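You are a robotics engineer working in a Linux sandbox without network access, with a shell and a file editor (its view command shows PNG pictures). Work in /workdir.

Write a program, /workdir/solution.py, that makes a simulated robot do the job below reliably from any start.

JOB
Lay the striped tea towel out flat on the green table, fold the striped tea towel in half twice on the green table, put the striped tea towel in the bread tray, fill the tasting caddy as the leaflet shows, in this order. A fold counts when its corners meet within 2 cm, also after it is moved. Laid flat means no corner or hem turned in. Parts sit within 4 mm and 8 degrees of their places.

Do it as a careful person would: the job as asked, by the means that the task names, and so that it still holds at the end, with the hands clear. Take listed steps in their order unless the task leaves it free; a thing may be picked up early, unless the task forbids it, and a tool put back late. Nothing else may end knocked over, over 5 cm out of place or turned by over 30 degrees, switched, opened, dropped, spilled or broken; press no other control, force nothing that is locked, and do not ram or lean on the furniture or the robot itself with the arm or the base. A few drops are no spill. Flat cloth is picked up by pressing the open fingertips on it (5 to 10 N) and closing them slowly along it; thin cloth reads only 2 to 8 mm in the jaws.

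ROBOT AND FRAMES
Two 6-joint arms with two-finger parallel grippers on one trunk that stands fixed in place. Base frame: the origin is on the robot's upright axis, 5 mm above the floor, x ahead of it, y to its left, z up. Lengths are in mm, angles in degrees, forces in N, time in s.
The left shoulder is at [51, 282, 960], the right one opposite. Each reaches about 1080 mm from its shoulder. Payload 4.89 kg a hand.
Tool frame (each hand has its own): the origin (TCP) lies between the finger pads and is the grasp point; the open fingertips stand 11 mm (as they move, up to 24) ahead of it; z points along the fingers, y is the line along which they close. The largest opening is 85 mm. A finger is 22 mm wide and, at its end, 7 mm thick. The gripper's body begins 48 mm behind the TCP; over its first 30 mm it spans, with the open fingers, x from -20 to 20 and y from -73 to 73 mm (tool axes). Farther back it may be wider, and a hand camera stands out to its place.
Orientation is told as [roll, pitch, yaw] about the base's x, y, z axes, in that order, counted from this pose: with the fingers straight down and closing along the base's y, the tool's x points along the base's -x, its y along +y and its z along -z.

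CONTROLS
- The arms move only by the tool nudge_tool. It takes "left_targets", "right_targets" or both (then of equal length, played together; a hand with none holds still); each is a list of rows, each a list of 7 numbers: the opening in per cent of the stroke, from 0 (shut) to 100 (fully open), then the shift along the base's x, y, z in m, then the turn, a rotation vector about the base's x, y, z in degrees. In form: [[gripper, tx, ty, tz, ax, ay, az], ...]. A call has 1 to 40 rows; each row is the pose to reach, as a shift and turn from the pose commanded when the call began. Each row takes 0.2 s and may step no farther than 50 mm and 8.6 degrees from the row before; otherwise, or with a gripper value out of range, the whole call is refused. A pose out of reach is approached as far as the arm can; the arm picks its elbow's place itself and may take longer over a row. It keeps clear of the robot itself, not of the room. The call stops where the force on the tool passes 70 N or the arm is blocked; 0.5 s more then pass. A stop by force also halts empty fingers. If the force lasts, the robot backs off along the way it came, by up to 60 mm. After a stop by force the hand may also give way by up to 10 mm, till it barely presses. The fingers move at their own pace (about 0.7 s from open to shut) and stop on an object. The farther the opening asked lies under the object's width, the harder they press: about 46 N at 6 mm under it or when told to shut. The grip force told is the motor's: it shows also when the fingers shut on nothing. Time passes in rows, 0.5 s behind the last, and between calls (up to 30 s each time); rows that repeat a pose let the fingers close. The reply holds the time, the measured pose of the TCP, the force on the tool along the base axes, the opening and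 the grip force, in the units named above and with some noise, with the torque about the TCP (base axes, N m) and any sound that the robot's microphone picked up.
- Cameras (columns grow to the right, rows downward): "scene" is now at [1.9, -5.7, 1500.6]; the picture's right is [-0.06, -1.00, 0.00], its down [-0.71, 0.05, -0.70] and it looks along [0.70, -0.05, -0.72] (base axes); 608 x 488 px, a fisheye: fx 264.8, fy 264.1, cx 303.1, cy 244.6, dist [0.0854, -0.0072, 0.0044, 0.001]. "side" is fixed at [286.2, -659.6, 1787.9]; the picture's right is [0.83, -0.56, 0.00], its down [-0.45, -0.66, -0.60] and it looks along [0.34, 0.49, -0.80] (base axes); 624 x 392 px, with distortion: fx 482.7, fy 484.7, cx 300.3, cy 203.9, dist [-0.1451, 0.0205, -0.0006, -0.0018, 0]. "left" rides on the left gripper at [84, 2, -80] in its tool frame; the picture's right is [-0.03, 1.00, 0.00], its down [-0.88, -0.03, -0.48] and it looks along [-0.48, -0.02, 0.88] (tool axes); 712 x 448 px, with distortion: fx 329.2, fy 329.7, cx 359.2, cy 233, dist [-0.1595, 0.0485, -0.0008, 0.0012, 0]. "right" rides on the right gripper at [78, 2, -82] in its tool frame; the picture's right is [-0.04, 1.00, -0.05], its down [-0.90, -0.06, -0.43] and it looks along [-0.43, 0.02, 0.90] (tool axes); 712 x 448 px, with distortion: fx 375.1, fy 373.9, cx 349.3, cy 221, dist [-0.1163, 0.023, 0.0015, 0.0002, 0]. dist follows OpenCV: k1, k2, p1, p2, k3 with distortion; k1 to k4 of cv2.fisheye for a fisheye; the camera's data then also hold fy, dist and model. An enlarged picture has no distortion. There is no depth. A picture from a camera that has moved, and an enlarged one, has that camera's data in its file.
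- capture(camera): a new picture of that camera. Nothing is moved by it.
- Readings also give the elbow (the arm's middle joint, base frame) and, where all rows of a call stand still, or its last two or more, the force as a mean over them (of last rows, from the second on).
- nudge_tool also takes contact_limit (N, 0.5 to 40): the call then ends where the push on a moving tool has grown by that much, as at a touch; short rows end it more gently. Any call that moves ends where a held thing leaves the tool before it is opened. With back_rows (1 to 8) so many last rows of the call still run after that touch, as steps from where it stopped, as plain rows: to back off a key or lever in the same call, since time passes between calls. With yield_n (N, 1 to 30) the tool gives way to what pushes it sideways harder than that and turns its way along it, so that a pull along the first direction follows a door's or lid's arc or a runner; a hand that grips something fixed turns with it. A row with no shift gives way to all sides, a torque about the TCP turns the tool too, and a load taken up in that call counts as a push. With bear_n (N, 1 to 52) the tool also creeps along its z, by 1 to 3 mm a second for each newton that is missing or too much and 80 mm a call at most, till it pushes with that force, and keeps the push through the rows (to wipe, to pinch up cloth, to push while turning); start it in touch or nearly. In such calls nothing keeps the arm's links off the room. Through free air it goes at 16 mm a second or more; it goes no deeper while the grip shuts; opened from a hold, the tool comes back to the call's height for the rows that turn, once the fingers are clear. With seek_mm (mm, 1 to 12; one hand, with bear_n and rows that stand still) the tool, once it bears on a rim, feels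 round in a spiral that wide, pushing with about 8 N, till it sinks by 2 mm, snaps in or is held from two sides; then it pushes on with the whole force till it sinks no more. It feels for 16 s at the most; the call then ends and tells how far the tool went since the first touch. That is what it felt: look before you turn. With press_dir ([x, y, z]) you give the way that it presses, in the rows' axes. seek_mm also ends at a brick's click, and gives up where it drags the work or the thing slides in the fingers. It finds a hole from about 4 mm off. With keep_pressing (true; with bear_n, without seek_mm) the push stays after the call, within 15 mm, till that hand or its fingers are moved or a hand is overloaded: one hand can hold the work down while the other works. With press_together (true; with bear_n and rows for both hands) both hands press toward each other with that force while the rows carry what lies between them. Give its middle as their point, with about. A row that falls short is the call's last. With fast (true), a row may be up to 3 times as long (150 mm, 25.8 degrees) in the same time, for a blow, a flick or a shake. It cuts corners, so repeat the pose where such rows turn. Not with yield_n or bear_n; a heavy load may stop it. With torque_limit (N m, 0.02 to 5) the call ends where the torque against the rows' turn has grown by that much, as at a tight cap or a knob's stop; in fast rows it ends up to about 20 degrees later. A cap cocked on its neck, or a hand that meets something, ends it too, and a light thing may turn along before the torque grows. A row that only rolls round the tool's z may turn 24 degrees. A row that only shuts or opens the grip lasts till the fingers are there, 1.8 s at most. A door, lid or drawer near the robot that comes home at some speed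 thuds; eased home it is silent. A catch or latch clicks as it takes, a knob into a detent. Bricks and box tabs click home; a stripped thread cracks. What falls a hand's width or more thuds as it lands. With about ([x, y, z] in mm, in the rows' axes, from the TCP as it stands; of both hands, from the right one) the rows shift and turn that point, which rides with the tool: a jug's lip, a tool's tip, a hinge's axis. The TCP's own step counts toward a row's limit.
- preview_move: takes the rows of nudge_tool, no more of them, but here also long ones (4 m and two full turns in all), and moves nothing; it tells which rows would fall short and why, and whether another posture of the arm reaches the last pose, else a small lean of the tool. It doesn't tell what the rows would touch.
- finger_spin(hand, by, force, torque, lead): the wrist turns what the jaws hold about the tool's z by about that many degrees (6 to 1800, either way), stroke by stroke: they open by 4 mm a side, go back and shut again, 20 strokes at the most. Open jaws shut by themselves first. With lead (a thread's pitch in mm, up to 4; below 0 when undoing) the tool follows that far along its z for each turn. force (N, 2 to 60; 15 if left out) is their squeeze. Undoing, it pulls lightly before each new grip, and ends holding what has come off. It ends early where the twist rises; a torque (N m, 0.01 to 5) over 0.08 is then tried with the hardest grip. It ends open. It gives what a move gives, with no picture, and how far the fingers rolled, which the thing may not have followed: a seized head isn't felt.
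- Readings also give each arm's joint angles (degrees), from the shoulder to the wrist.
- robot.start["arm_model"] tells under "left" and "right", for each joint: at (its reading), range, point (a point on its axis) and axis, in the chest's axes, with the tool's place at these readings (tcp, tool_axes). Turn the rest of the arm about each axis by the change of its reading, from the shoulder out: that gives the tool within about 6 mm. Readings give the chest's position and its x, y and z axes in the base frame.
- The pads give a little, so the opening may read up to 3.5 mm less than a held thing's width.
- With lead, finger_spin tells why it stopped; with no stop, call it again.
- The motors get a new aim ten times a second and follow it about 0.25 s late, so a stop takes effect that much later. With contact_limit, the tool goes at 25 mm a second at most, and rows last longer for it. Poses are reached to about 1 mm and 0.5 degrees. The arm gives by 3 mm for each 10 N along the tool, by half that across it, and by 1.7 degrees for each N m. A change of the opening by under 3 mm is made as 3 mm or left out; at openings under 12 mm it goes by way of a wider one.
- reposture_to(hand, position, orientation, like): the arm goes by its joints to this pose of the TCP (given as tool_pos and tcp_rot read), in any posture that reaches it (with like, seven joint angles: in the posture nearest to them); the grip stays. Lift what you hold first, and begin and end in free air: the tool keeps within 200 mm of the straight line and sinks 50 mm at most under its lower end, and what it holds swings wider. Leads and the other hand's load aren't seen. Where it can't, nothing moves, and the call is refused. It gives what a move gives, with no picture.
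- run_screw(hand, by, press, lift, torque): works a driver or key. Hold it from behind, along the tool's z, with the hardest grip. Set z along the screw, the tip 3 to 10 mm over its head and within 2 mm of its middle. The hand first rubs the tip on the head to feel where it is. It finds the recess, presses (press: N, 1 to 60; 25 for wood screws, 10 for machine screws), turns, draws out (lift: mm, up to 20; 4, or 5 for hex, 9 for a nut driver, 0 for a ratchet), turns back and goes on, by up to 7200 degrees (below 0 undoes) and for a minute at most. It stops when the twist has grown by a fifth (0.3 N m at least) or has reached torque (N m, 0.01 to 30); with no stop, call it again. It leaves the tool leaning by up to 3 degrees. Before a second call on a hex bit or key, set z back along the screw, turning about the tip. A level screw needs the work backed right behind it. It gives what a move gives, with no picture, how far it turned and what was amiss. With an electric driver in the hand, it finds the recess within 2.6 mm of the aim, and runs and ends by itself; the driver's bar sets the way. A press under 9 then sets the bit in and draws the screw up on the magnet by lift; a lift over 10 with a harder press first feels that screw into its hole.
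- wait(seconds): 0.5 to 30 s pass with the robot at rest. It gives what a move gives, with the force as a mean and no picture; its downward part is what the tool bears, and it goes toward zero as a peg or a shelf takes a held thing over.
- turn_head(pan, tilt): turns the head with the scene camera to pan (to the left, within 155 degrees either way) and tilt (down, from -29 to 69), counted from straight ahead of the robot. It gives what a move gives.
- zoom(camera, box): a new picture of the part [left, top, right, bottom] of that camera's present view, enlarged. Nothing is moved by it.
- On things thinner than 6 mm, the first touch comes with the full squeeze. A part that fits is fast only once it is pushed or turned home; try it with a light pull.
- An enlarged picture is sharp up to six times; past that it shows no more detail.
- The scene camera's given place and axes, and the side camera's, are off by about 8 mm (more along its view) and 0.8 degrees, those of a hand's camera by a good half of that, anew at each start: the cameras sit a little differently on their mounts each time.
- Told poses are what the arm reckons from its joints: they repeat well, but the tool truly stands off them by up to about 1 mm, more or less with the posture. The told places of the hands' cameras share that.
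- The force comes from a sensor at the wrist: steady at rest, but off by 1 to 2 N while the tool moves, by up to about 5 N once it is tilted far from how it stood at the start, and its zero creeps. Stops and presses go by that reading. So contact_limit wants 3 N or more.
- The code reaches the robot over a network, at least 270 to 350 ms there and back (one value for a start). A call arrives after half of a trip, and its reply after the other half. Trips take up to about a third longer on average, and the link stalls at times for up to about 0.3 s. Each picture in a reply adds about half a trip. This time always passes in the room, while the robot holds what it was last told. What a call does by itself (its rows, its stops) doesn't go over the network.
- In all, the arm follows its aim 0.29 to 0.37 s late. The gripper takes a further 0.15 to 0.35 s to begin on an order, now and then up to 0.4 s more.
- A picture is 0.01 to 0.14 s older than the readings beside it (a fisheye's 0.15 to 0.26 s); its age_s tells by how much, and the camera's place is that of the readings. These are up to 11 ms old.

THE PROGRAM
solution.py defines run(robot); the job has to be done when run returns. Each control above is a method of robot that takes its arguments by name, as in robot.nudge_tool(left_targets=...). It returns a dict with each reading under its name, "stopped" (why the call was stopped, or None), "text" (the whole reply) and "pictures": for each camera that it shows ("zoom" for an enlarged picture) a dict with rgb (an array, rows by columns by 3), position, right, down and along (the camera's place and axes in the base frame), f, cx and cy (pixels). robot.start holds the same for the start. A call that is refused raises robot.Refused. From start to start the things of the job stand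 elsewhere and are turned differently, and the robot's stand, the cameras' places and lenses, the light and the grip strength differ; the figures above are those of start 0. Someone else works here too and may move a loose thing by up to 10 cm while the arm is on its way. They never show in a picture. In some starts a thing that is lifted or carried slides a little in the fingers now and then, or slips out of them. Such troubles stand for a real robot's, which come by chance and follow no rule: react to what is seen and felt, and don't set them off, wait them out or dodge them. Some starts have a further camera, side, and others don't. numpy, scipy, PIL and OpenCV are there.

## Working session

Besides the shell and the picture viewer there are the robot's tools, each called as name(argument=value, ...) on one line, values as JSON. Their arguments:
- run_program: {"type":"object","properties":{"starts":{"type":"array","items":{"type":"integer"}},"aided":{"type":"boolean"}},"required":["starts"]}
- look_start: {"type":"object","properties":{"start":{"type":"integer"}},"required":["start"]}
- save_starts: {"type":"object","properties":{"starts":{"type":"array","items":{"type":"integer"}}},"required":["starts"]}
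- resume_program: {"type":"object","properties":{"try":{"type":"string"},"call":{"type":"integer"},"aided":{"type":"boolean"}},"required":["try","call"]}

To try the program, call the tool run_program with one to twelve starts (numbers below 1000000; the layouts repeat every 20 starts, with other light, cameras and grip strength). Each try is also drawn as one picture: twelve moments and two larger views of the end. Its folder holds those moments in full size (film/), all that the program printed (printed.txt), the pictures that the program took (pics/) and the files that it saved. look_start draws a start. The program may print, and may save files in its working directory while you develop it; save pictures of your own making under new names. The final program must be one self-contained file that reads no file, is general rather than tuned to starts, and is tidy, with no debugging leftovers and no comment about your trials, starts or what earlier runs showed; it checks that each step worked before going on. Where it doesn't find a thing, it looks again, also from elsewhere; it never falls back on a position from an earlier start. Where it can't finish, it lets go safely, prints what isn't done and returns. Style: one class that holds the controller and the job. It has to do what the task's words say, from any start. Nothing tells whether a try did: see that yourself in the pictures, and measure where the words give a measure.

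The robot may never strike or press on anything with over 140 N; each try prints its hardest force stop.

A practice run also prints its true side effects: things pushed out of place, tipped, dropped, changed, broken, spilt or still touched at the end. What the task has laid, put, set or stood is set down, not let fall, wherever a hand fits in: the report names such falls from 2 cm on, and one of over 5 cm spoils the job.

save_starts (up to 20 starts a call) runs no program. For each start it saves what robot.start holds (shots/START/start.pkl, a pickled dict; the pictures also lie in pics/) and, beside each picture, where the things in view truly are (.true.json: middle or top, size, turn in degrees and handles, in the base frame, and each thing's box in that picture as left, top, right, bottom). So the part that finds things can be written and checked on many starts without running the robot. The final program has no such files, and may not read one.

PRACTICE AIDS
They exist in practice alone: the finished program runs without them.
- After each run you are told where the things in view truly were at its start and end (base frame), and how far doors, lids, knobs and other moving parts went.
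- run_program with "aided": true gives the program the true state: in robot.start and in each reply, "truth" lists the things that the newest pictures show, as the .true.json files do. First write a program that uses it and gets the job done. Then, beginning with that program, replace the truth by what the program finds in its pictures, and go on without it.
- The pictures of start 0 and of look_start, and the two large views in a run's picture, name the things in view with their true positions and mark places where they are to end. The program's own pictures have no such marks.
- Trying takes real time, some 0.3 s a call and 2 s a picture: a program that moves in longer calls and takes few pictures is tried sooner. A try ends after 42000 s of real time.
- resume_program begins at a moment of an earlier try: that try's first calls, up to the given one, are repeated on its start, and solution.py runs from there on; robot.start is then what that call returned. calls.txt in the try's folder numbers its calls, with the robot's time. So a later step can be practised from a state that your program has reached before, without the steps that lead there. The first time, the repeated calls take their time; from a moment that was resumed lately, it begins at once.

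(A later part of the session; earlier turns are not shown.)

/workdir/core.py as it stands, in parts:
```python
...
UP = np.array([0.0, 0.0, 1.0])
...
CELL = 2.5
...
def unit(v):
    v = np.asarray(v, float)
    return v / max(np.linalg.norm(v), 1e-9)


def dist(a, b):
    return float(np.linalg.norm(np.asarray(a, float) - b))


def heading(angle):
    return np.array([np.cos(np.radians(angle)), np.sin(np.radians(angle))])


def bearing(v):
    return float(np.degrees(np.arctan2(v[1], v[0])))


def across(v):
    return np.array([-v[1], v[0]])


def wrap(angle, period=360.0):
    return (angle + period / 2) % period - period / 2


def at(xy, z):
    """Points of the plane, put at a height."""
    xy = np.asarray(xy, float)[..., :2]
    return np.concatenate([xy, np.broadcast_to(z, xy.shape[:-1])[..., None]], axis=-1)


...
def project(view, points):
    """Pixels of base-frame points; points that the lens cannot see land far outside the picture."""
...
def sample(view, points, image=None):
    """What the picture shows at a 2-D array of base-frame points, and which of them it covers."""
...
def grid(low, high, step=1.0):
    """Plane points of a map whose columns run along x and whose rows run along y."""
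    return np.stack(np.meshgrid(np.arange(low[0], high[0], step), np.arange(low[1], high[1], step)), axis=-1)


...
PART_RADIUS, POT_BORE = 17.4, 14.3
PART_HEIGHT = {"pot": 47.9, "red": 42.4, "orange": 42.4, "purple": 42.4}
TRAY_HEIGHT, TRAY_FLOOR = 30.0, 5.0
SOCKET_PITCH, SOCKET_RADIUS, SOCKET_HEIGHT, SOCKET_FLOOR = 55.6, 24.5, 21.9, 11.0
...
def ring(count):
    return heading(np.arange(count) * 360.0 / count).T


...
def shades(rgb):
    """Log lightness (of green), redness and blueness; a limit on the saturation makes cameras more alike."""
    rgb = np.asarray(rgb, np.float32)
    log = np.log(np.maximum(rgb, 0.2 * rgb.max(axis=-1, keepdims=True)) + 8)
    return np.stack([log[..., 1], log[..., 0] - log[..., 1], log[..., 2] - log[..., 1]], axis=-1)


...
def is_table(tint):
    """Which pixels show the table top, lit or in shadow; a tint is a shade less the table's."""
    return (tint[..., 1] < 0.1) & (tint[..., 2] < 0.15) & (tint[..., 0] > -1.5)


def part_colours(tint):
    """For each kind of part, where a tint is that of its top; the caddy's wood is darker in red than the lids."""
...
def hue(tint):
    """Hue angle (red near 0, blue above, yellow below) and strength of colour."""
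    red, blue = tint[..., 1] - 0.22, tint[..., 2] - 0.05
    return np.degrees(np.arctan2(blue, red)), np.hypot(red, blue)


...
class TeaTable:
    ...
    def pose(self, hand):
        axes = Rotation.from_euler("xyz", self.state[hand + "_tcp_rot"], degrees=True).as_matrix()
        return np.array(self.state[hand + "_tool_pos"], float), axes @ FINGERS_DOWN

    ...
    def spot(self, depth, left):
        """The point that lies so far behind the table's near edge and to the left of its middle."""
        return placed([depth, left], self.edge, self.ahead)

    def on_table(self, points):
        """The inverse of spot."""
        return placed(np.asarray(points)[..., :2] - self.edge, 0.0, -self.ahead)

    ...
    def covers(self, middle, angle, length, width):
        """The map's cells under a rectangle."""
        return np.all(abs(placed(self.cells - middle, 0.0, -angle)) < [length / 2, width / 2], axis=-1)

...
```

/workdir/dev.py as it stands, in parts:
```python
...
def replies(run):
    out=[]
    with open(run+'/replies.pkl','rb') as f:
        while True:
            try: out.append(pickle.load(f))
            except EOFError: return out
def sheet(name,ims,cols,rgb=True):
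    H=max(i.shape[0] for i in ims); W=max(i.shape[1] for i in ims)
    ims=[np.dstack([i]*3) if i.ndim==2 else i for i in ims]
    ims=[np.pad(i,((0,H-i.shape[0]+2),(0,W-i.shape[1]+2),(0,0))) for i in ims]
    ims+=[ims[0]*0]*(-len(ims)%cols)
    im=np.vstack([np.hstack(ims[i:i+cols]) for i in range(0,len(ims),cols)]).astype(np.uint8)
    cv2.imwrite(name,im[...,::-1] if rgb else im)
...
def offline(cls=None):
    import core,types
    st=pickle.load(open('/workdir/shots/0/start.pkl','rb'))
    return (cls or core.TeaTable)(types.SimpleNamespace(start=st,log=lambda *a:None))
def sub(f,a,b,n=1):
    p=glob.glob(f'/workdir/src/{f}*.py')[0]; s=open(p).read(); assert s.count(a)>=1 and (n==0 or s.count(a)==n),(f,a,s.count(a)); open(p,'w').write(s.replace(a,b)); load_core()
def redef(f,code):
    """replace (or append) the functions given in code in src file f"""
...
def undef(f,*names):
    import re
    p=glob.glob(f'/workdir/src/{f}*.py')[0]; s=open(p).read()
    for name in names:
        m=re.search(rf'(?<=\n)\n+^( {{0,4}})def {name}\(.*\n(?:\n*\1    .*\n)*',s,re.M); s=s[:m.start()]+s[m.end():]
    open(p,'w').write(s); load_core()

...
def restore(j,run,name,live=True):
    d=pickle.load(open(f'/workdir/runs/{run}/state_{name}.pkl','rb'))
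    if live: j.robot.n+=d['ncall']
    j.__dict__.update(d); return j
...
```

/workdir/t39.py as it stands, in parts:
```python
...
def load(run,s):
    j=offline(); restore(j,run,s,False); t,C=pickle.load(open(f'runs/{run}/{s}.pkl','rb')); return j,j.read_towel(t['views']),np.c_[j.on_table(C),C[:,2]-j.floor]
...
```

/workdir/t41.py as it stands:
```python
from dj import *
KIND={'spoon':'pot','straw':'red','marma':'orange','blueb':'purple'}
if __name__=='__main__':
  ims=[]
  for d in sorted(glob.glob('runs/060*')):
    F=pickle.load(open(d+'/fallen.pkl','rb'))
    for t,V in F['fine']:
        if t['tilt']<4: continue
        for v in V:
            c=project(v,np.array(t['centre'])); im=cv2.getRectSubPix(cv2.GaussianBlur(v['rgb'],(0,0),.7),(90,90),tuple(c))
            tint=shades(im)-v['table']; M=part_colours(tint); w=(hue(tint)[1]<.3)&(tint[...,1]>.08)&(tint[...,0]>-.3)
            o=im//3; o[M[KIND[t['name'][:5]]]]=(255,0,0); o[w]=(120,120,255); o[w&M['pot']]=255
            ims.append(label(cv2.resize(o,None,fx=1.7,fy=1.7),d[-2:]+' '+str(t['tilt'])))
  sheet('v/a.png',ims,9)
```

```bash
cd /workdir && cat > e.py <<'E'
from dev import *
sub('c',"TRAY_HEIGHT, TRAY_FLOOR","JAR_BAND = (0.26, 0.52)\nTRAY_HEIGHT, TRAY_FLOOR")
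redef('c','''
def part_masks(view, kind):
    """Where a view shows the colour of a kind of part, and where white, as two soft channels."""
    tint = shades(cv2.GaussianBlur(view["rgb"], (0, 0), 0.7)) - view["table"]
    white = (hue(tint)[1] < 0.3) & (tint[..., 1] > 0.08) & (tint[..., 0] > -0.3)
    colour = part_colours(tint)[kind]
    return cv2.GaussianBlur(np.float32(np.dstack([colour, white, is_table(tint)])), (0, 0), 1.0)


def pose_match(view, masks, kind, poses, scale):
    """How well a view shows a part in each of some poses (middle, bearing and rise of its axis)."""
    length, radius = PART_HEIGHT[kind] * scale, 18 * scale
    level, (flat, rise) = at(heading(poses[:, 3]).T, 0.0), heading(poses[:, 4])[..., None]
    axis, sight = flat * level + rise * UP, view["origin"] - poses[:, :3]
    sight /= np.linalg.norm(sight, axis=1, keepdims=True)
    side = np.cross(axis, sight)
    broad, facing = np.linalg.norm(side, axis=1, keepdims=True), np.sum(axis * sight, axis=1, keepdims=True)
    frame = np.stack([length * axis, radius * np.cross(side, axis) / broad, radius * side / broad], axis=1)

    def shown(spots, flip=1.0):
        spots = np.array(spots) * np.where([1, 0, 0], np.broadcast_to(flip, facing.shape), 1)[:, None]
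        values, seen = sample(view, poses[:, None, :3] + spots @ frame, masks)
        return values * seen[..., None]

    wall = [(share - 0.5, *heading(angle)) for share in np.linspace(0.04, 0.96, 9) for angle in (-65, -25, 0, 25, 65)]
    band = np.array([JAR_BAND[0] < spot[0] + 0.5 < JAR_BAND[1] or kind == "pot" for spot in wall])
    colour, white, table = np.moveaxis(shown(wall), -1, 0)
    match = (np.where(band, white, colour) - table).mean(axis=1)
    end = shown([(0.5, *0.85 * spoke) for spoke in ring(8)], np.sign(facing))
    around = shown([(-np.sign(x) * 0.6, 1.3 * x, 1.3 * y) for x, y in ring(12) + 1e-6] + [(s, 0, y) for s in (-0.3, 0, 0.3) for y in (-1.3, 1.3)], np.sign(facing))
    return match - 0.5 * end[..., 2].mean(axis=1) - 0.5 * around[..., int(kind == "pot")].mean(axis=1)


def fit_part(views, kind, place, floor, scale):
    """The pose in which a part near a place best suits some views, and how well it does."""
    masks, chance = [part_masks(view, kind) for view in views], np.random.default_rng(0)
    poses = chance.uniform([*place - 35, floor + 16, -180, -30], [*place + 35, floor + 42, 180, 90], (4000, 5))
    for spread in (6, 5, 4, 3, 2, 1.5, 1, 0.7, 0):
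        merit = np.mean([pose_match(view, mask, kind, poses, scale) for view, mask in zip(views, masks)], axis=0)
        best = poses[np.argsort(-merit)[:40]]
        poses = np.vstack([best, np.repeat(best, 20, axis=0) + spread * chance.normal(0, [1, 1, 1, 4, 4], (800, 5))])
    return poses[0], merit.max()
''')
E
python3 e.py; cat > t42.py <<'E'
from dj import *
from t41 import KIND
def draw(v,p,kind,s,c=None,size=100):
    L=PART_HEIGHT[kind]*s; a=np.r_[heading(p[3])*heading(p[4])[0],heading(p[4])[1]]; u=at(across(heading(p[3])),0); w=np.cross(a,u)
    c=project(v,p[:3] if c is None else c); im=cv2.resize(cv2.getRectSubPix(v['rgb'],(size,size),tuple(c)),None,fx=1.6,fy=1.6)
    for e,col in((.5,(255,255,0)),(-.5,(0,0,255))):
        q=(project(v,p[:3]+e*L*a+18*s*ring(24)@[u,w])-c+size/2)*1.6
        cv2.polylines(im,[q.astype(np.int32)],True,col,1)
    return im
if __name__=='__main__':
  ims=[]
  for d in sorted(glob.glob('runs/060*')):
    F=pickle.load(open(d+'/fallen.pkl','rb')); j=offline(J); restore(j,d[5:],'end',False)
    for t,V in F['fine']:
        k=KIND[t['name'][:5]]; t0=time.time()
        p,m=fit_part(V,k,np.array(t['centre'][:2])+[12,-15],j.floor,j.scale)
        print(d[-2:],k,(p[:3]-t['centre']).round(1),wrap(p[3]).round(),'rise',p[4].round(),90-t['tilt'],'yaw',t['yaw'],'merit',m.round(2),round(time.time()-t0,1))
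        ims+=[draw(v,p,k,j.scale,np.array(t['centre'])) for v in V]
  sheet('v/a.png',ims,9)
E
python3 t42.py
```

```text
81 red [-0.5  0.1 -2.4] 155.0 rise -25.0 -21 yaw -97.0 merit 0.66 0.3
82 orange [ 1.2  0.4 -1.1] -62.0 rise -1.0 0 yaw -158.0 merit 0.63 0.3
82 purple [ 0.5 -0.6 -2.7] -50.0 rise 21.0 26 yaw 63.0 merit 0.75 0.3
82 pot [-7.8 -8.3  2.8] -159.0 rise 56.0 0 yaw -159.0 merit 0.69 0.3
84 red [-0.1 -0.1 -1.2] -53.0 rise -5.0 0 yaw 35.0 merit 0.68 0.3
84 orange [ 0.5 -0.  -1.3] -57.0 rise 2.0 0 yaw 32.0 merit 0.7 0.3
84 pot [-0.7  1.4 -0.4] -82.0 rise -16.0 -18 yaw -172.0 merit 0.94 0.3
85 orange [-1.6  0.8 -2.7] -176.0 rise -19.0 -19 yaw -156.0 merit 0.67 0.3
85 purple [ 0.8 -2.2  0.8] -62.0 rise 7.0 0 yaw 27.0 merit 0.48 0.3
86 purple [ 0.6 -0.9 -0.4] -70.0 rise -2.0 0 yaw -160.0 merit 0.65 0.3
88 orange [-0.1  0.2  2.4] 138.0 rise 90.0 90 yaw -154.0 merit 0.5 0.3
88 pot [-0.1 -0.2  0.8] -19.0 rise 26.0 23 yaw 95.0 merit 0.91 0.3
90 red [ 1.5 -1.3 -0.5] -65.0 rise -3.0 0 yaw 23.0 merit 0.66 0.3
90 orange [ 0.1  1.5 -0.1] -86.0 rise -29.0 -19 yaw -68.0 merit 0.69 0.3
90 pot [ 0.2 -0.7 -0.1] -69.0 rise -2.0 0 yaw 20.0 merit 0.8 0.3
```

View /workdir/v/a.png

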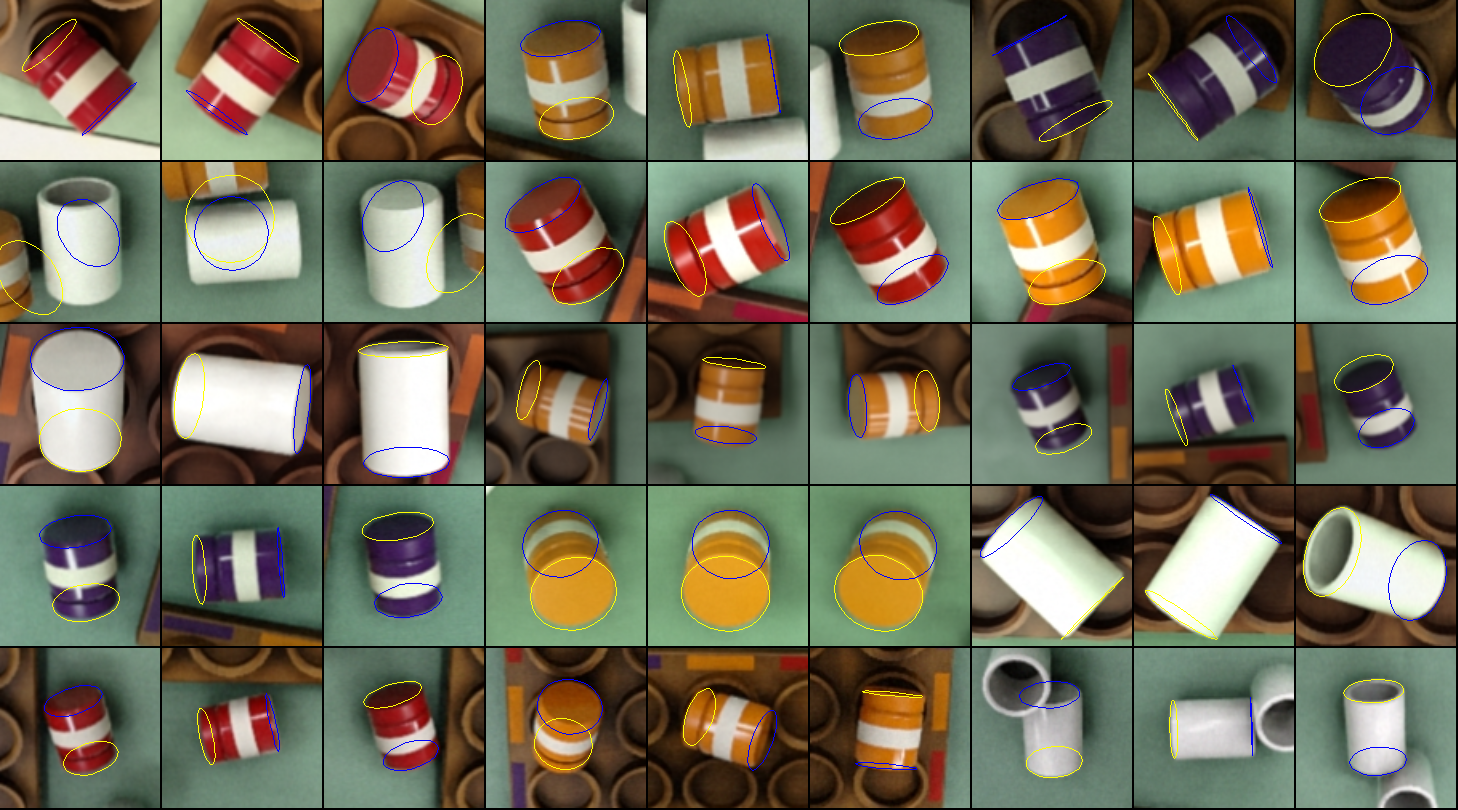

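```bash
cd /workdir && cat > t43.py <<'E'
from dj import *
from t41 import KIND
ims=[]
for d in sorted(glob.glob('runs/060*')):
    F=pickle.load(open(d+'/fallen.pkl','rb')); j=offline(J); restore(j,d[5:],'end',False)
    for t,V in F['fine']:
        k=KIND[t['name'][:5]]
        if k!='pot': continue
        for v in V:
            c=np.array(t['centre']); px=sample(v,c[None,None]+[0,0,10])[0][0,0]; print(d[-2:],px,(shades(px)-v['table']).round(2),v['table'].round(2))
            M=part_masks(v,k); ims.append(cv2.resize(cv2.getRectSubPix(M,(100,100),tuple(project(v,c))),None,fx=1.5,fy=1.5)*255)
        if d[-2:]=='82':
            for v in V: print(pose_match(v,part_masks(v,k),k,np.array([[*c,111,0],[*c+[-7.8,-8.3,2.8],-159,56]]),j.scale))
sheet('v/a.png',ims,6)
E
python3 t43.py
```

```text
82 [238 243 231] [0.5  0.18 0.11] [ 5.02 -0.2  -0.15]
82 [234 235 225] [0.54 0.21 0.13] [ 4.96 -0.22 -0.17]
82 [228 234 217] [0.51 0.19 0.09] [ 4.98 -0.21 -0.16]
[0.6776511 0.6336165]
[0.6574329 0.7176722]
[0.7437107 0.7090342]
84 [237 237 233] [0.39 0.22 0.13] [ 5.11 -0.22 -0.14]
84 [253 251 245] [0.43 0.24 0.13] [ 5.13 -0.23 -0.15]
84 [251 249 244] [0.35 0.24 0.13] [ 5.2  -0.23 -0.15]
88 [255 255 255] [0.31 0.28 0.26] [ 5.26 -0.28 -0.26]
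88 [253 255 252] [0.36 0.29 0.27] [ 5.21 -0.3  -0.28]
88 [244 247 248] [0.44 0.28 0.28] [ 5.1  -0.29 -0.27]
90 [197 195 195] [0.35 0.22 0.13] [ 4.96 -0.21 -0.13]
90 [216 214 215] [0.35 0.22 0.14] [ 5.06 -0.21 -0.13]
90 [239 237 237] [0.47 0.21 0.13] [ 5.03 -0.2  -0.13]
```

View /workdir/v/a.png

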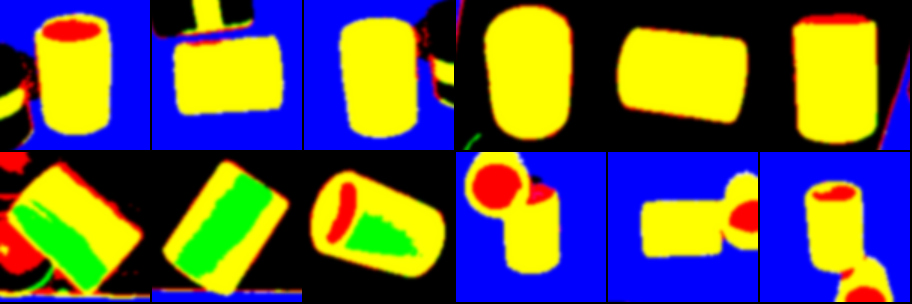

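```bash
cd /workdir && cat > t43.py <<'E'
from t42 import *
d='runs/060_start82'
F=pickle.load(open(d+'/fallen.pkl','rb')); j=offline(J); restore(j,d[5:],'end',False)
t,V=F['fine'][2]; c=np.array(t['centre']); ims=[]
for v in V:
    v=dict(v,rgb=np.where(v['hidden'][...,None]>0,v['rgb']//2,v['rgb']))
    ims.append(draw(v,np.array([*c,111,0]),'pot',j.scale,size=160))
sheet('v/a.png',ims,6)
E
python3 t43.py
```

```text
(no output)
```

View /workdir/v/a.png

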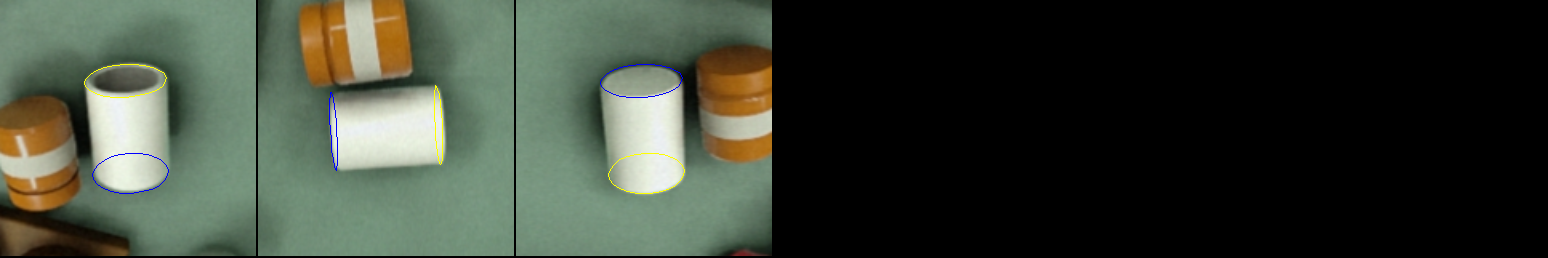

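```bash
cd /workdir && cat > e.py <<'E'
from dev import *
redef('c','''
def part_masks(view, kind):
    """Where a view shows the colour of a kind of part, where white and where the table, as three soft channels."""
    tint = shades(cv2.GaussianBlur(view["rgb"], (0, 0), 0.7)) - view["table"]
    white = (hue(tint)[1] < 0.3) & (tint[..., 1] > 0.08) & (tint[..., 0] > -0.3)
    colour = part_colours(tint)[kind] | white & (kind == "pot")
    return cv2.GaussianBlur(np.float32(np.dstack([colour, white, is_table(tint)])), (0, 0), 1.0)


def part_axis(pose):
    """The direction from a part's bottom to its top; a pose is its middle, and the bearing and rise of that axis."""
    flat, rise = heading(pose[..., 4])[..., None]
    return flat * at(heading(pose[..., 3]).T, 0.0) + rise * UP


def pose_match(view, masks, kind, poses, scale):
    """How well a view shows a part in each of some poses, by its wall, its nearer end and what is around it."""
    axis, sight = part_axis(poses), view["origin"] - poses[:, :3]
    sight /= np.linalg.norm(sight, axis=1, keepdims=True)
    side, facing = np.cross(axis, sight), np.sum(axis * sight, axis=1)
    broad = np.linalg.norm(side, axis=1)
    side *= PART_RADIUS * scale / broad[:, None]

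    def shown(spots, sign):
        frame = np.stack([PART_HEIGHT[kind] * scale * (sign * axis.T).T, np.cross(side, axis), side], axis=1)
        values, seen = sample(view, poses[:, None, :3] + np.array(spots) @ frame, masks)
        return np.moveaxis(values, -1, 0) * seen

    spots = [(along, *heading(angle)) for along in np.linspace(-0.45, 0.45, 10) for angle in (-60, -25, 0, 25, 60)]
    colour, white, table = shown(spots, 1.0)
    wall = np.where([kind == "pot" or JAR_BAND[0] < spot[0] < JAR_BAND[1] for spot in spots], white, colour) - table
    colour, _, table = shown([(0.5, *0.85 * spoke) for spoke in ring(8)], np.sign(facing))
    around = shown([(along, *1.3 * heading(angle + 180 * (along > 0)))
                    for along in (-0.6, 0.6) for angle in (-90, -50, 0, 50, 90)]
                   + [(along, 0, y) for along in (-0.25, 0.25) for y in (-1.3, 1.3)], np.sign(facing))[int(kind == "pot")]
    share = broad / (broad + 0.6 * abs(facing))
    return share * wall.mean(axis=1) + (1 - share) * (colour - table).mean(axis=1) - 0.7 * around.mean(axis=1)


def fit_part(views, kind, place, floor, scale):
    """The pose in which a part near a place best suits some views, and how well it does."""
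    masks, chance = [part_masks(view, kind) for view in views], np.random.default_rng(0)
    poses = chance.uniform([*place - 35, floor + 16, -180, -30], [*place + 35, floor + 42, 180, 90], (20000, 5))
    for spread in (6, 5, 4, 3, 2, 1.5, 1, 0.7, 0):
        merit = np.mean([pose_match(view, mask, kind, poses, scale) for view, mask in zip(views, masks)], axis=0)
        best = poses[np.argsort(-merit)[:100]]
        poses = np.vstack([best, np.repeat(best, 20, axis=0) + spread * chance.normal(0, [1, 1, 1, 4, 4], (2000, 5))])
    return poses[0], merit.max()
''')
sub('c',"JAR_BAND = (0.26, 0.52)","JAR_BAND = (-0.27, 0.02)")
E
python3 e.py; python3 t42.py
```

```text
81 red [-2.   1.  -2.6] 153.0 rise -24.0 -21 yaw -97.0 merit 0.71 0.8
82 orange [ 0.4 -0.7 -0.5] -65.0 rise -8.0 0 yaw -158.0 merit 0.62 0.7
82 purple [-0.4 -0.5  0.2] -52.0 rise 19.0 26 yaw 63.0 merit 0.85 0.7
82 pot [-0.3  0.6  1.6] -68.0 rise -3.0 0 yaw -159.0 merit 0.94 0.8
84 red [ 0.7 -0.6  0.2] -52.0 rise -6.0 0 yaw 35.0 merit 0.73 0.7
84 orange [ 1.4 -1.3  0.5] -56.0 rise -4.0 0 yaw 32.0 merit 0.69 0.7
84 pot [-0.6  0.9 -0.4] 96.0 rise 16.0 -18 yaw -172.0 merit 0.99 0.8
85 orange [-2.2 -0.4 -0.9] -179.0 rise -26.0 -19 yaw -156.0 merit 0.67 0.7
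85 purple [ 0.2 -2.6  1.4] -60.0 rise 0.0 0 yaw 27.0 merit 0.67 0.7
86 purple [ 0.4 -1.   0.5] -71.0 rise -7.0 0 yaw -160.0 merit 0.81 0.7
88 orange [-0.2  0.1  2.1] -147.0 rise 88.0 90 yaw -154.0 merit 0.78 0.7
88 pot [-0.1 -0.7  1.8] 163.0 rise -24.0 23 yaw 95.0 merit 0.98 0.7
90 red [ 0.5 -2.  -0.4] -65.0 rise -7.0 0 yaw 23.0 merit 0.69 0.7
90 orange [-0.2 -0.2 -0.1] -84.0 rise -30.0 -19 yaw -68.0 merit 0.67 0.7
90 pot [ 0.2 -0.7  0.6] -72.0 rise 7.0 0 yaw 20.0 merit 0.89 0.7
```

```bash
cd /workdir && cat > e.py <<'E'
from dev import *
undef('c','fit_part')
redef('c','''
def fit_part(views, kind, place, others, floor, scale):
    """The pose in which a part near a place, and clear of others, best suits some views, and how well it does."""
    chance = np.random.default_rng(0)
    poses = chance.uniform([*place - 24, floor + 16, -180, -90], [*place + 24, floor + 42, 180, 90], (15000, 5))
    for spread in (6, 5, 4, 3, 2, 1.5, 1, 0.7, 0):
        match = np.mean([pose_match(view, kind, poses, scale) for view in views], axis=0)
        match -= sum(np.linalg.norm(poses[:, :2] - other, axis=1) < 28 for other in others)
        best = poses[np.argsort(-match)[:100]]
        poses = np.vstack([best, np.repeat(best, 20, axis=0) + spread * chance.normal(0, [1, 1, 1, 4, 4], (2000, 5))])
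    middle, axis = poses[0, :3], part_axis(poses[0])
    if kind == "pot":
        axis = max((axis, -axis), key=lambda end: hollowness(views, middle, end, scale))
    return np.array([*middle, bearing(axis), np.degrees(np.arcsin(axis[2]))]), match.max()


def hollowness(views, middle, end, scale):
    """How much darker one end of a pot is inside than at its rim; an end that no view faces gets a middling value."""
    view = max(views, key=lambda v: unit(v["origin"] - middle) @ end)
    sight = unit(view["origin"] - middle)
    if sight @ end < 0.25:
        return HOLLOW
    side = unit(np.cross(end, sight))
    spots = middle + scale * (PART_HEIGHT["pot"] / 2 * end + grid((-20, -4), (21, 5)) @ [side, np.cross(end, side)])
    light = shades(sample(view, spots)[0])[..., 0].mean(axis=0)
    return min(light[:9].max(), light[-9:].max()) - light[11:-11].min()


def find_pose(views, kind, cells, free, others, floor, scale):
    """The pose of a part that stands or lies anyhow on the free ones of the map's cells, or None."""
    views = [{**view, "masks": part_masks(view, kind)} for view in views]
    shows, seen = zip(*(sample(view, at(cells, floor + 26), view["masks"][..., int(kind == "pot")]) for view in views))
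    share = np.average(shows, axis=0, weights=np.array(seen) + 1e-3)
    merit = ndimage.gaussian_filter(share, 12 / CELL) - ndimage.gaussian_filter(share, 30 / CELL)
    merit *= free & (np.sum(seen, axis=0) > 1)
    peaks = np.argwhere((merit > 0.05) & (merit == ndimage.maximum_filter(merit, 15)))
    fits = [fit_part([view for view, sees in zip(views, seen) if sees[peak]], kind, cells[peak], others, floor, scale)
            for peak in sorted(map(tuple, peaks), key=lambda peak: -merit[peak])[:3]]
    print('   ',[(f[0].round().tolist(),round(float(f[1]),2)) for f in fits])
    pose, match = max(fits, key=lambda fit: fit[1], default=(None, 0.0))
    return pose if match > 0.4 else None
''')
sub('c',"def pose_match(view, masks, kind,","def pose_match(view, kind,")
sub('c',"@ frame, masks)","@ frame, view[\"masks\"])")
sub('c',"JAR_BAND = (-0.27, 0.02)","JAR_BAND, HOLLOW = (-0.27, 0.02), 0.15")
E
python3 e.py; cat > t44.py <<'E'
from dj import *
from t41 import KIND
import core
for d in sorted(glob.glob('runs/060*')):
    F=pickle.load(open(d+'/fallen.pkl','rb')); j=offline(J); restore(j,d[5:],'end',False)
    T=[t for t in [r for n,k,r in replies(d) if r.get('truth') and len([t for t in r['truth'] if t['name'][:5] in KIND])>=5][-1]['truth'] if t['name'][:5] in KIND]
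    free=j.top&(j.leaflet==0)&~j.covers(*j.tray)
    for t in T:
        k=KIND[t['name'][:5]]; others=[np.array(o['centre'][:2]) for o in T if o is not t]
        fr=free&np.all([np.linalg.norm(j.cells-o,axis=-1)>28 for o in others],axis=0)
        print(d[-2:],k,t['centre'],'rise',90-t['tilt'])
        for V in [F['views']]+[V for u,V in F['fine'] if dist(u['centre'],t['centre'])<60][:1]:
            p=find_pose(V,k,j.cells,fr,others,j.floor,j.scale)
            if p is None or dist(p[:3],t['centre'])>5 or abs(p[4]-90+t['tilt'])>15: print('   BAD')
            if k=='pot' and p is not None: print('    hollow',[round(float(hollowness(V,p[:3],s*part_axis(p),j.scale)),2) for s in (1,-1)])
E
python3 t44.py > t44.out; grep -B2 -A1 BAD t44.out; grep -c . t44.out; python3 - <<'E'
import re
L=open('/workdir/t44.out').read().split('\n'); s=''
for l in L:
    if l[:1].isdigit(): s+='\n'+' '.join(l.split()[:2])+' '+l.split()[-1]+': '
    elif 'hollow' in l: s+=' h'+l.split('hollow')[1]
    elif '[' in l: s+=' | '+' '.join(re.findall(r'\], (-?[\d.]+)\)',l))
print(s)
E
```

```text
81 orange [682.0, -244.0, 752.0] rise 0
    [([682.0, -246.0, 752.0, -56.0, -6.0], 0.31), ([780.0, -233.0, 729.0, 18.0, -83.0], 0.15)]
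   BAD
81 pot [939.0, -230.0, 758.0] rise 90
    [([1049.0, -220.0, 768.0, -166.0, -64.0], 0.74), ([789.0, 160.0, 757.0, 118.0, -21.0], 0.7), ([1054.0, 152.0, 754.0, 57.0, -51.0], 0.79)]
   BAD
    hollow [0.15, 0.0]
--
81 pot [994.0, -288.0, 758.0] rise 90
    [([1049.0, -220.0, 768.0, -166.0, -64.0], 0.74), ([789.0, 160.0, 757.0, 118.0, -21.0], 0.7), ([1054.0, 152.0, 754.0, 57.0, -51.0], 0.79)]
   BAD
    hollow [0.15, 0.0]
82 red [932.0, -339.0, 764.0] rise 90
    [([937.0, -341.0, 758.0, 158.0, 75.0], 0.71), ([732.0, -61.0, 731.0, 24.0, 4.0], 0.52), ([773.0, -210.0, 736.0, -105.0, 84.0], 0.22)]
   BAD
82 pot [942.0, -197.0, 766.0] rise 90
    [([1077.0, -332.0, 773.0, -3.0, 29.0], 0.79), ([721.0, -78.0, 751.0, -47.0, -38.0], 0.76), ([1088.0, 49.0, 751.0, 92.0, 22.0], 0.83)]
   BAD
    hollow [0.11, 0.08]
--
82 pot [966.0, -277.0, 766.0] rise 90
    [([1077.0, -332.0, 773.0, -3.0, 29.0], 0.79), ([721.0, -78.0, 751.0, -47.0, -38.0], 0.76), ([1088.0, 49.0, 751.0, 92.0, 22.0], 0.83)]
   BAD
    hollow [0.11, 0.08]
--
83 red [889.0, -104.0, 753.0] rise 90
    [([891.0, -100.0, 750.0, -112.0, 76.0], 0.56), ([806.0, -201.0, 722.0, -148.0, 75.0], 0.21), ([776.0, -47.0, 744.0, 1.0, 3.0], 0.42)]
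   BAD
83 pot [644.0, -277.0, 750.0] rise 0
--
83 pot [704.0, -214.0, 756.0] rise 90
    [([757.0, -38.0, 749.0, 101.0, -1.0], 0.82), ([1089.0, -270.0, 762.0, 4.0, 34.0], 0.81), ([852.0, 68.0, 742.0, 163.0, -4.0], 0.65)]
   BAD
    hollow [-0.02, 0.05]
--
83 pot [631.0, -333.0, 756.0] rise 90
    [([757.0, -38.0, 749.0, 101.0, -1.0], 0.82), ([1089.0, -270.0, 762.0, 4.0, 34.0], 0.81), ([852.0, 68.0, 742.0, 163.0, -4.0], 0.65)]
   BAD
    hollow [-0.02, 0.05]
--
84 orange [736.0, -209.0, 760.0] rise 0
    [([735.0, -208.0, 758.0, -55.0, -15.0], 0.72), ([770.0, -355.0, 775.0, -83.0, 9.0], 0.28)]
   BAD
    [([737.0, -210.0, 761.0, -55.0, -5.0], 0.69), ([756.0, -353.0, 757.0, -159.0, 9.0], 0.28)]
84 pot [664.0, -422.0, 766.0] rise 90
    [([720.0, -104.0, 751.0, 133.0, -24.0], 0.73), ([1068.0, -390.0, 768.0, -124.0, -80.0], 0.8), ([991.0, -31.0, 777.0, 28.0, -65.0], 0.78)]
   BAD
    hollow [0.15, 0.0]
--
85 pot [907.0, -307.0, 765.0] rise 90
    [([1015.0, -68.0, 756.0, -92.0, -5.0], 0.81), ([1007.0, -121.0, 763.0, -87.0, -20.0], 0.67), ([822.0, -53.0, 760.0, -3.0, -48.0], 0.56)]
   BAD
    hollow [-0.07, -0.18]
--
85 pot [917.0, -388.0, 765.0] rise 90
    [([1015.0, -68.0, 756.0, -92.0, -5.0], 0.81), ([1007.0, -121.0, 763.0, -87.0, -20.0], 0.67), ([822.0, -53.0, 760.0, -3.0, -48.0], 0.56)]
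   BAD
    hollow [-0.07, -0.18]
86 red [739.0, -472.0, 757.0] rise -90
    [([741.0, 162.0, 745.0, -62.0, 19.0], 0.43), ([702.0, 47.0, 768.0, -65.0, 33.0], 0.43), ([770.0, -234.0, 736.0, -67.0, 68.0], 0.22)]
   BAD
86 pot [911.0, -146.0, 759.0] rise 90
    [([1009.0, -344.0, 757.0, 176.0, -28.0], 0.77), ([828.0, 98.0, 750.0, 46.0, -35.0], 0.66), ([1033.0, 29.0, 751.0, 76.0, -12.0], 0.71)]
   BAD
    hollow [1.42, 0.15]
--
86 pot [692.0, -153.0, 759.0] rise 90
    [([1009.0, -344.0, 757.0, 176.0, -28.0], 0.77), ([828.0, 98.0, 750.0, 46.0, -35.0], 0.66), ([1033.0, 29.0, 751.0, 76.0, -12.0], 0.71)]
   BAD
    hollow [1.42, 0.15]
--
88 pot [861.0, -206.0, 773.0] rise 23
    [([862.0, -206.0, 775.0, 165.0, -25.0], 0.95), ([1046.0, 111.0, 750.0, 91.0, -12.0], 0.73), ([1055.0, 78.0, 745.0, 47.0, -51.0], 0.67)]
   BAD
    hollow [0.09, -0.04]
--
88 purple [-4517.0, -8631.0, -60021.0] rise -40
    [([816.0, -252.0, 733.0, 94.0, 74.0], 0.26), ([888.0, -214.0, 732.0, -28.0, 21.0], 0.35), ([1127.0, -203.0, 763.0, 121.0, 14.0], 0.51)]
   BAD
88 pot [977.0, -155.0, 760.0] rise 90
    [([1046.0, 111.0, 750.0, 91.0, -12.0], 0.73), ([1055.0, 78.0, 745.0, 47.0, -51.0], 0.67), ([1131.0, -227.0, 770.0, -158.0, -74.0], 0.81)]
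   BAD
    hollow [0.15, 0.12]
--
90 pot [924.0, -351.0, 761.0] rise 90
    [([1018.0, -23.0, 762.0, -18.0, -74.0], 0.77), ([1016.0, -63.0, 756.0, 29.0, -60.0], 0.68), ([696.0, 18.0, 750.0, 120.0, -43.0], 0.54)]
   BAD
    hollow [0.15, 0.0]
--
90 pot [621.0, -212.0, 761.0] rise 90
    [([1018.0, -23.0, 762.0, -18.0, -74.0], 0.77), ([1016.0, -63.0, 756.0, 29.0, -60.0], 0.68), ([696.0, 18.0, 750.0, 120.0, -43.0], 0.54)]
   BAD
    hollow [0.15, 0.0]
    [([989.0, -92.0, 777.0, -5.0, -44.0], 0.62), ([837.0, -92.0, 747.0, 2.0, -38.0], 0.59), ([1010.0, -163.0, 758.0, 12.0, -40.0], 0.65)]
   BAD
    hollow [0.15, 0.0]
163

81 red -21:  | 0.67 0.37 0.41 | 0.71 0.21
81 pot 0:  | 0.92 0.74 0.7 h [0.05, 0.04]
81 orange 0:  | 0.31 0.15
81 pot 90:  | 0.74 0.7 0.79 h [0.15, 0.0]
81 purple 90:  | 0.71 0.41 0.24
81 pot 90:  | 0.74 0.7 0.79 h [0.15, 0.0]
82 red 90:  | 0.71 0.52 0.22
82 pot 90:  | 0.79 0.76 0.83 h [0.11, 0.08]
82 orange 0:  | 0.68 0.43 0.25 | 0.62 0.23
82 pot 90:  | 0.79 0.76 0.83 h [0.11, 0.08]
82 purple 26:  | 0.88 0.23 0.54 | 0.85 0.47 0.25
82 pot 0:  | 0.94 0.79 0.76 h [0.03, -0.03] | 0.93 0.71 0.72 h [0.68, -0.02]
83 red 90:  | 0.56 0.21 0.42
83 pot 0:  | 0.9 0.82 0.81 h [0.0, 0.0]
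83 orange 90:  | 0.73 0.19
83 pot 90:  | 0.82 0.81 0.65 h [-0.02, 0.05]
83 purple 0:  | 0.75 0.24 0.5
83 pot 90:  | 0.82 0.81 0.65 h [-0.02, 0.05]
84 red 0:  | 0.78 0.4 0.42 | 0.73 0.49 0.29
84 pot 90:  | 0.73 0.89 0.8 h [0.0, 0.15]
84 orange 0:  | 0.72 0.28 | 0.69 0.28
84 pot 90:  | 0.73 0.8 0.78 h [0.15, 0.0]
84 purple 90:  | 0.84 0.28 0.52
84 pot -18:  | 0.97 0.73 0.8 h [0.15, 0.0] | 0.85 0.99 0.59 h [0.15, 0.01]
85 red 90:  | 0.59 0.39 0.35
85 pot 0:  | 0.91 0.81 0.67 h [0.42, 0.17]
85 orange -19:  | 0.71 0.13 | 0.67
85 pot 90:  | 0.81 0.67 0.56 h [-0.07, -0.18]
85 purple 0:  | 0.65 0.2 0.48 | 0.67 0.22 0.33
85 pot 90:  | 0.81 0.67 0.56 h [-0.07, -0.18]
86 red -90:  | 0.43 0.43 0.22
86 pot 90:  | 0.77 0.66 0.71 h [1.42, 0.15]
86 orange 90:  | 0.86 0.2
86 pot 90:  | 0.77 0.66 0.71 h [1.42, 0.15]
86 purple 0:  | 0.73 0.23 0.54 | 0.81 0.35
86 pot 0:  | 0.95 0.77 0.66 h [0.0, 0.06]
88 red 90:  | 0.72 0.25 0.35
88 pot 90:  | 0.79 0.73 0.67 h [0.0, 0.15]
88 orange 90:  | 0.77 0.25 | 0.78 0.26
88 pot 23:  | 0.95 0.73 0.67 h [0.09, -0.04] | 0.98 0.64 0.6 h [0.52, 0.15]
88 purple -40:  | 0.26 0.35 0.51
88 pot 90:  | 0.73 0.67 0.81 h [0.15, 0.12]
90 red 0:  | 0.69 0.5 0.42 | 0.69 0.42 0.41
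90 pot 90:  | 0.77 0.68 0.54 h [0.15, 0.0]
90 orange -19:  | 0.63 0.51 | 0.67
90 pot 0:  | 0.86 0.77 0.68 h [0.91, 0.0] | 0.89 0.62 0.59 h [0.8, 0.51]
90 purple 90:  | 0.78 0.21 0.58
90 pot 90:  | 0.77 0.68 0.54 h [0.15, 0.0] | 0.62 0.59 0.65 h [0.15, 0.0]
```

```bash
cd /workdir && cat > e.py <<'E'
from dev import *
sub('c',"np.sign(facing))[int(kind == \"pot\")]","np.sign(facing))")
sub('c',"    share = broad / (broad","    around = around[1] if kind == \"pot\" else around[0] / 2 + around[1]\n    share = broad / (broad")
sub('c',"- 0.7 * around.mean","- 1.4 * around.mean")
sub('c',"        match -= sum(np.linalg.norm(poses[:, :2] - other, axis=1) < 28 for other in others)","        match -= (poses[:, 2] < floor + 14) + sum(np.linalg.norm(poses[:, :2] - other, axis=1) < 28 for other in others)")
sub('c','view["masks"][..., int(kind == "pot")]','view["masks"][..., 0]')
E
python3 e.py; sed -i 's/(j.leaflet==0)/~grow(j.leaflet>0,6)/' t44.py; cat > t44s.py <<'E'
import re
L=open('/workdir/t44.out').read().split('\n'); s=''
for l in L:
    if l[:1].isdigit(): s+='\n'+' '.join(l.split()[:2])+' '+l.split()[-1]+': '
    elif 'hollow' in l: s+=' h'+l.split('hollow')[1]
    elif 'BAD' in l: s+=' BAD'
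    elif '[' in l: s+=' | '+' '.join(re.findall(r'\], (-?[\d.]+)\)',l))
print(s)
E
python3 t44.py > t44.out; python3 t44s.py | grep -v "pot 90"
```

```text
81 red -21:  | 0.6 -0.02 0.02 | 0.62 0.13
81 pot 0:  | 0.92 0.64 0.73 h [-0.12, 0.06]
81 orange 0:  | 0.3 0.09 BAD
81 purple 90:  | 0.7 0.17
82 red 90:  | 0.68 0.21 0.18 BAD
82 orange 0:  | 0.63 0.19 0.19 BAD | 0.56 0.18
82 purple 26:  | 0.88 0.18 | 0.85 0.21 0.24
82 pot 0:  | 0.93 0.71 0.51 h [0.02, -0.03] | 0.91 0.51 0.64 h [0.72, -0.02]
83 red 90:  | 0.55 0.14 0.23
83 pot 0:  | 0.9 0.75 0.6 h [0.0, 0.0]
83 orange 90:  | 0.73 0.12
83 purple 0:  | 0.74 0.18
84 red 0:  | 0.77 0.08 0.15 | 0.73 0.29 0.12
84 orange 0:  | 0.71 0.07 BAD | 0.69 0.01
84 purple 90:  | 0.83 0.18
84 pot -18:  | 0.97 0.68 -0.0 h [0.15, 0.0] | 0.99 0.8 0.41 h [0.33, 0.01]
85 red 90:  | 0.56 -0.02 0.05
85 pot 0:  | 0.91 0.48 0.39 h [0.45, 0.16]
85 orange -19:  | 0.69 0.09 | 0.66
85 purple 0:  | 0.65 0.14 | 0.67 0.17
86 red -90:  | -0.02 0.11 0.17 BAD
86 orange 90:  | 0.84 0.17
86 purple 0:  | 0.73 0.19 -0.13 | 0.81
86 pot 0:  | 0.93 0.65 0.52 h [0.0, 0.07]
88 red 90:  | 0.71 0.22 -0.0
88 orange 90:  | 0.76 0.18 | 0.78 0.09
88 pot 23:  | 0.95 0.36 -0.07 BAD h [0.09, 0.04] | 0.98 0.36 0.42 h [0.68, 0.15]
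88 purple -40:  | 0.16 0.1 -0.55 BAD
90 red 0:  | 0.69 0.16 0.03 | 0.69 0.28 0.28
90 orange -19:  | 0.63 0.51 | 0.67
90 pot 0:  | 0.77 0.34 0.36 h [0.0, 0.15] | 0.83 0.5 0.52 h [0.56, 0.15]
90 purple 90:  | 0.76 0.14 -0.07
```

```bash
cd /workdir && grep -A1 "^8[13] pot.* 0$" t44.out; cat > t43.py <<'E'
from t42 import *
d='runs/060_start81'
F=pickle.load(open(d+'/fallen.pkl','rb')); j=offline(J); restore(j,d[5:],'end',False)
c=np.array([682.0, -244.0, 752.0]); ims=[]; ms=[]
for v in F['views']:
    px,seen=sample(v,c[None,None]+[5,-8,10])
    if not seen[0,0]: continue
    t=shades(px[0,0])-v['table']; print(px,t.round(2),np.round(hue(t),2),t[0]+t[1])
    ims.append(cv2.resize(cv2.getRectSubPix(v['rgb'],(80,80),tuple(project(v,c))),None,fx=2,fy=2))
    ms.append(cv2.resize(cv2.getRectSubPix(part_masks(v,'orange'),(80,80),tuple(project(v,c))),None,fx=2,fy=2)*255)
sheet('v/a.png',ims+ms,len(ims))
j=offline(J); restore(j,'060_start86','end',False); print(j.on_table([739,-472]),j.breadth/2)
E
python3 t43.py
```

```text
81 pot [843.0, -80.0, 752.0] rise 0
    [([842.0, -79.0, 752.0, 130.0, 3.0], 0.92), ([789.0, 161.0, 757.0, 117.0, -21.0], 0.64), ([799.0, 557.0, 751.0, 100.0, -75.0], 0.73)]
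--
83 pot [644.0, -277.0, 750.0] rise 0
    [([644.0, -279.0, 751.0, 94.0, -2.0], 0.9), ([758.0, -42.0, 755.0, 100.0, 10.0], 0.75), ([852.0, 72.0, 747.0, 145.0, 13.0], 0.6)]
[[[212 116  33]]] [-0.53  0.72 -0.69] [-56.25   0.89] 0.18388462
[[[210 118  49]]] [-0.36  0.71 -0.57] [-51.77   0.79] 0.34527445
[[[215 208 205]]] [0.19 0.2  0.06] [1.3893e+02 2.0000e-02] 0.39834166
[[[207 120  44]]] [-0.41  0.66 -0.69] [-59.17   0.86] 0.25264406
[[[194 113  50]]] [-0.51  0.65 -0.53] [-53.82   0.72] 0.13353157
[ 169.08088231 -511.54788345] 448.39426037016983
```

View /workdir/v/a.png

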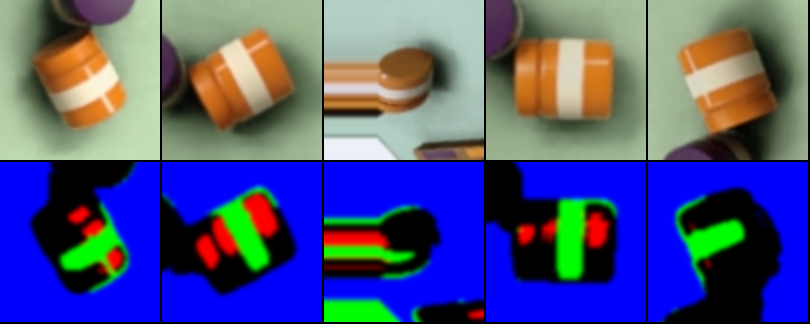

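```bash
cd /workdir && cat > e.py <<'E'
from dev import *
sub('c','''    colour = part_colours(tint)[kind] | white & (kind == "pot")
''','''    colour = np.mean([part_colours(tint + [gain, 0, 0])[kind] | white & (kind == "pot") for gain in (0, 0.2, 0.4)], axis=0)
''')
E
python3 e.py; python3 t44.py > t44.out; python3 t44s.py | grep -v "pot\|purple"
```

```text
81 red -21:  | 0.68 -0.02 0.01 | 0.71 0.16
81 orange 0:  | 0.52 0.16 0.14
82 red 90:  | 0.71 0.22 0.07 BAD
82 orange 0:  | 0.72 0.2 0.25 | 0.67 0.27 0.28
83 red 90:  | 0.62 0.24 0.16
83 orange 90:  | 0.83 0.17 0.13
84 red 0:  | 0.8 0.08 0.16 | 0.78 0.31 0.22
84 orange 0:  | 0.77 0.06 0.37 BAD | 0.79 0.01
85 red 90:  | 0.62 0.0 -0.01
85 orange -19:  | 0.8 0.17 | 0.77 0.14
86 red -90:  | -0.04 0.1 0.19 BAD
86 orange 90:  | 0.88 0.22 0.21
88 red 90:  | 0.74 0.25 -0.0
88 orange 90:  | 0.84 0.19 0.25 | 0.86 0.11 0.1
90 red 0:  | 0.75 0.03 0.14 | 0.72 0.29 0.26
90 orange -19:  | 0.71 0.44 0.09 | 0.75 0.17
```

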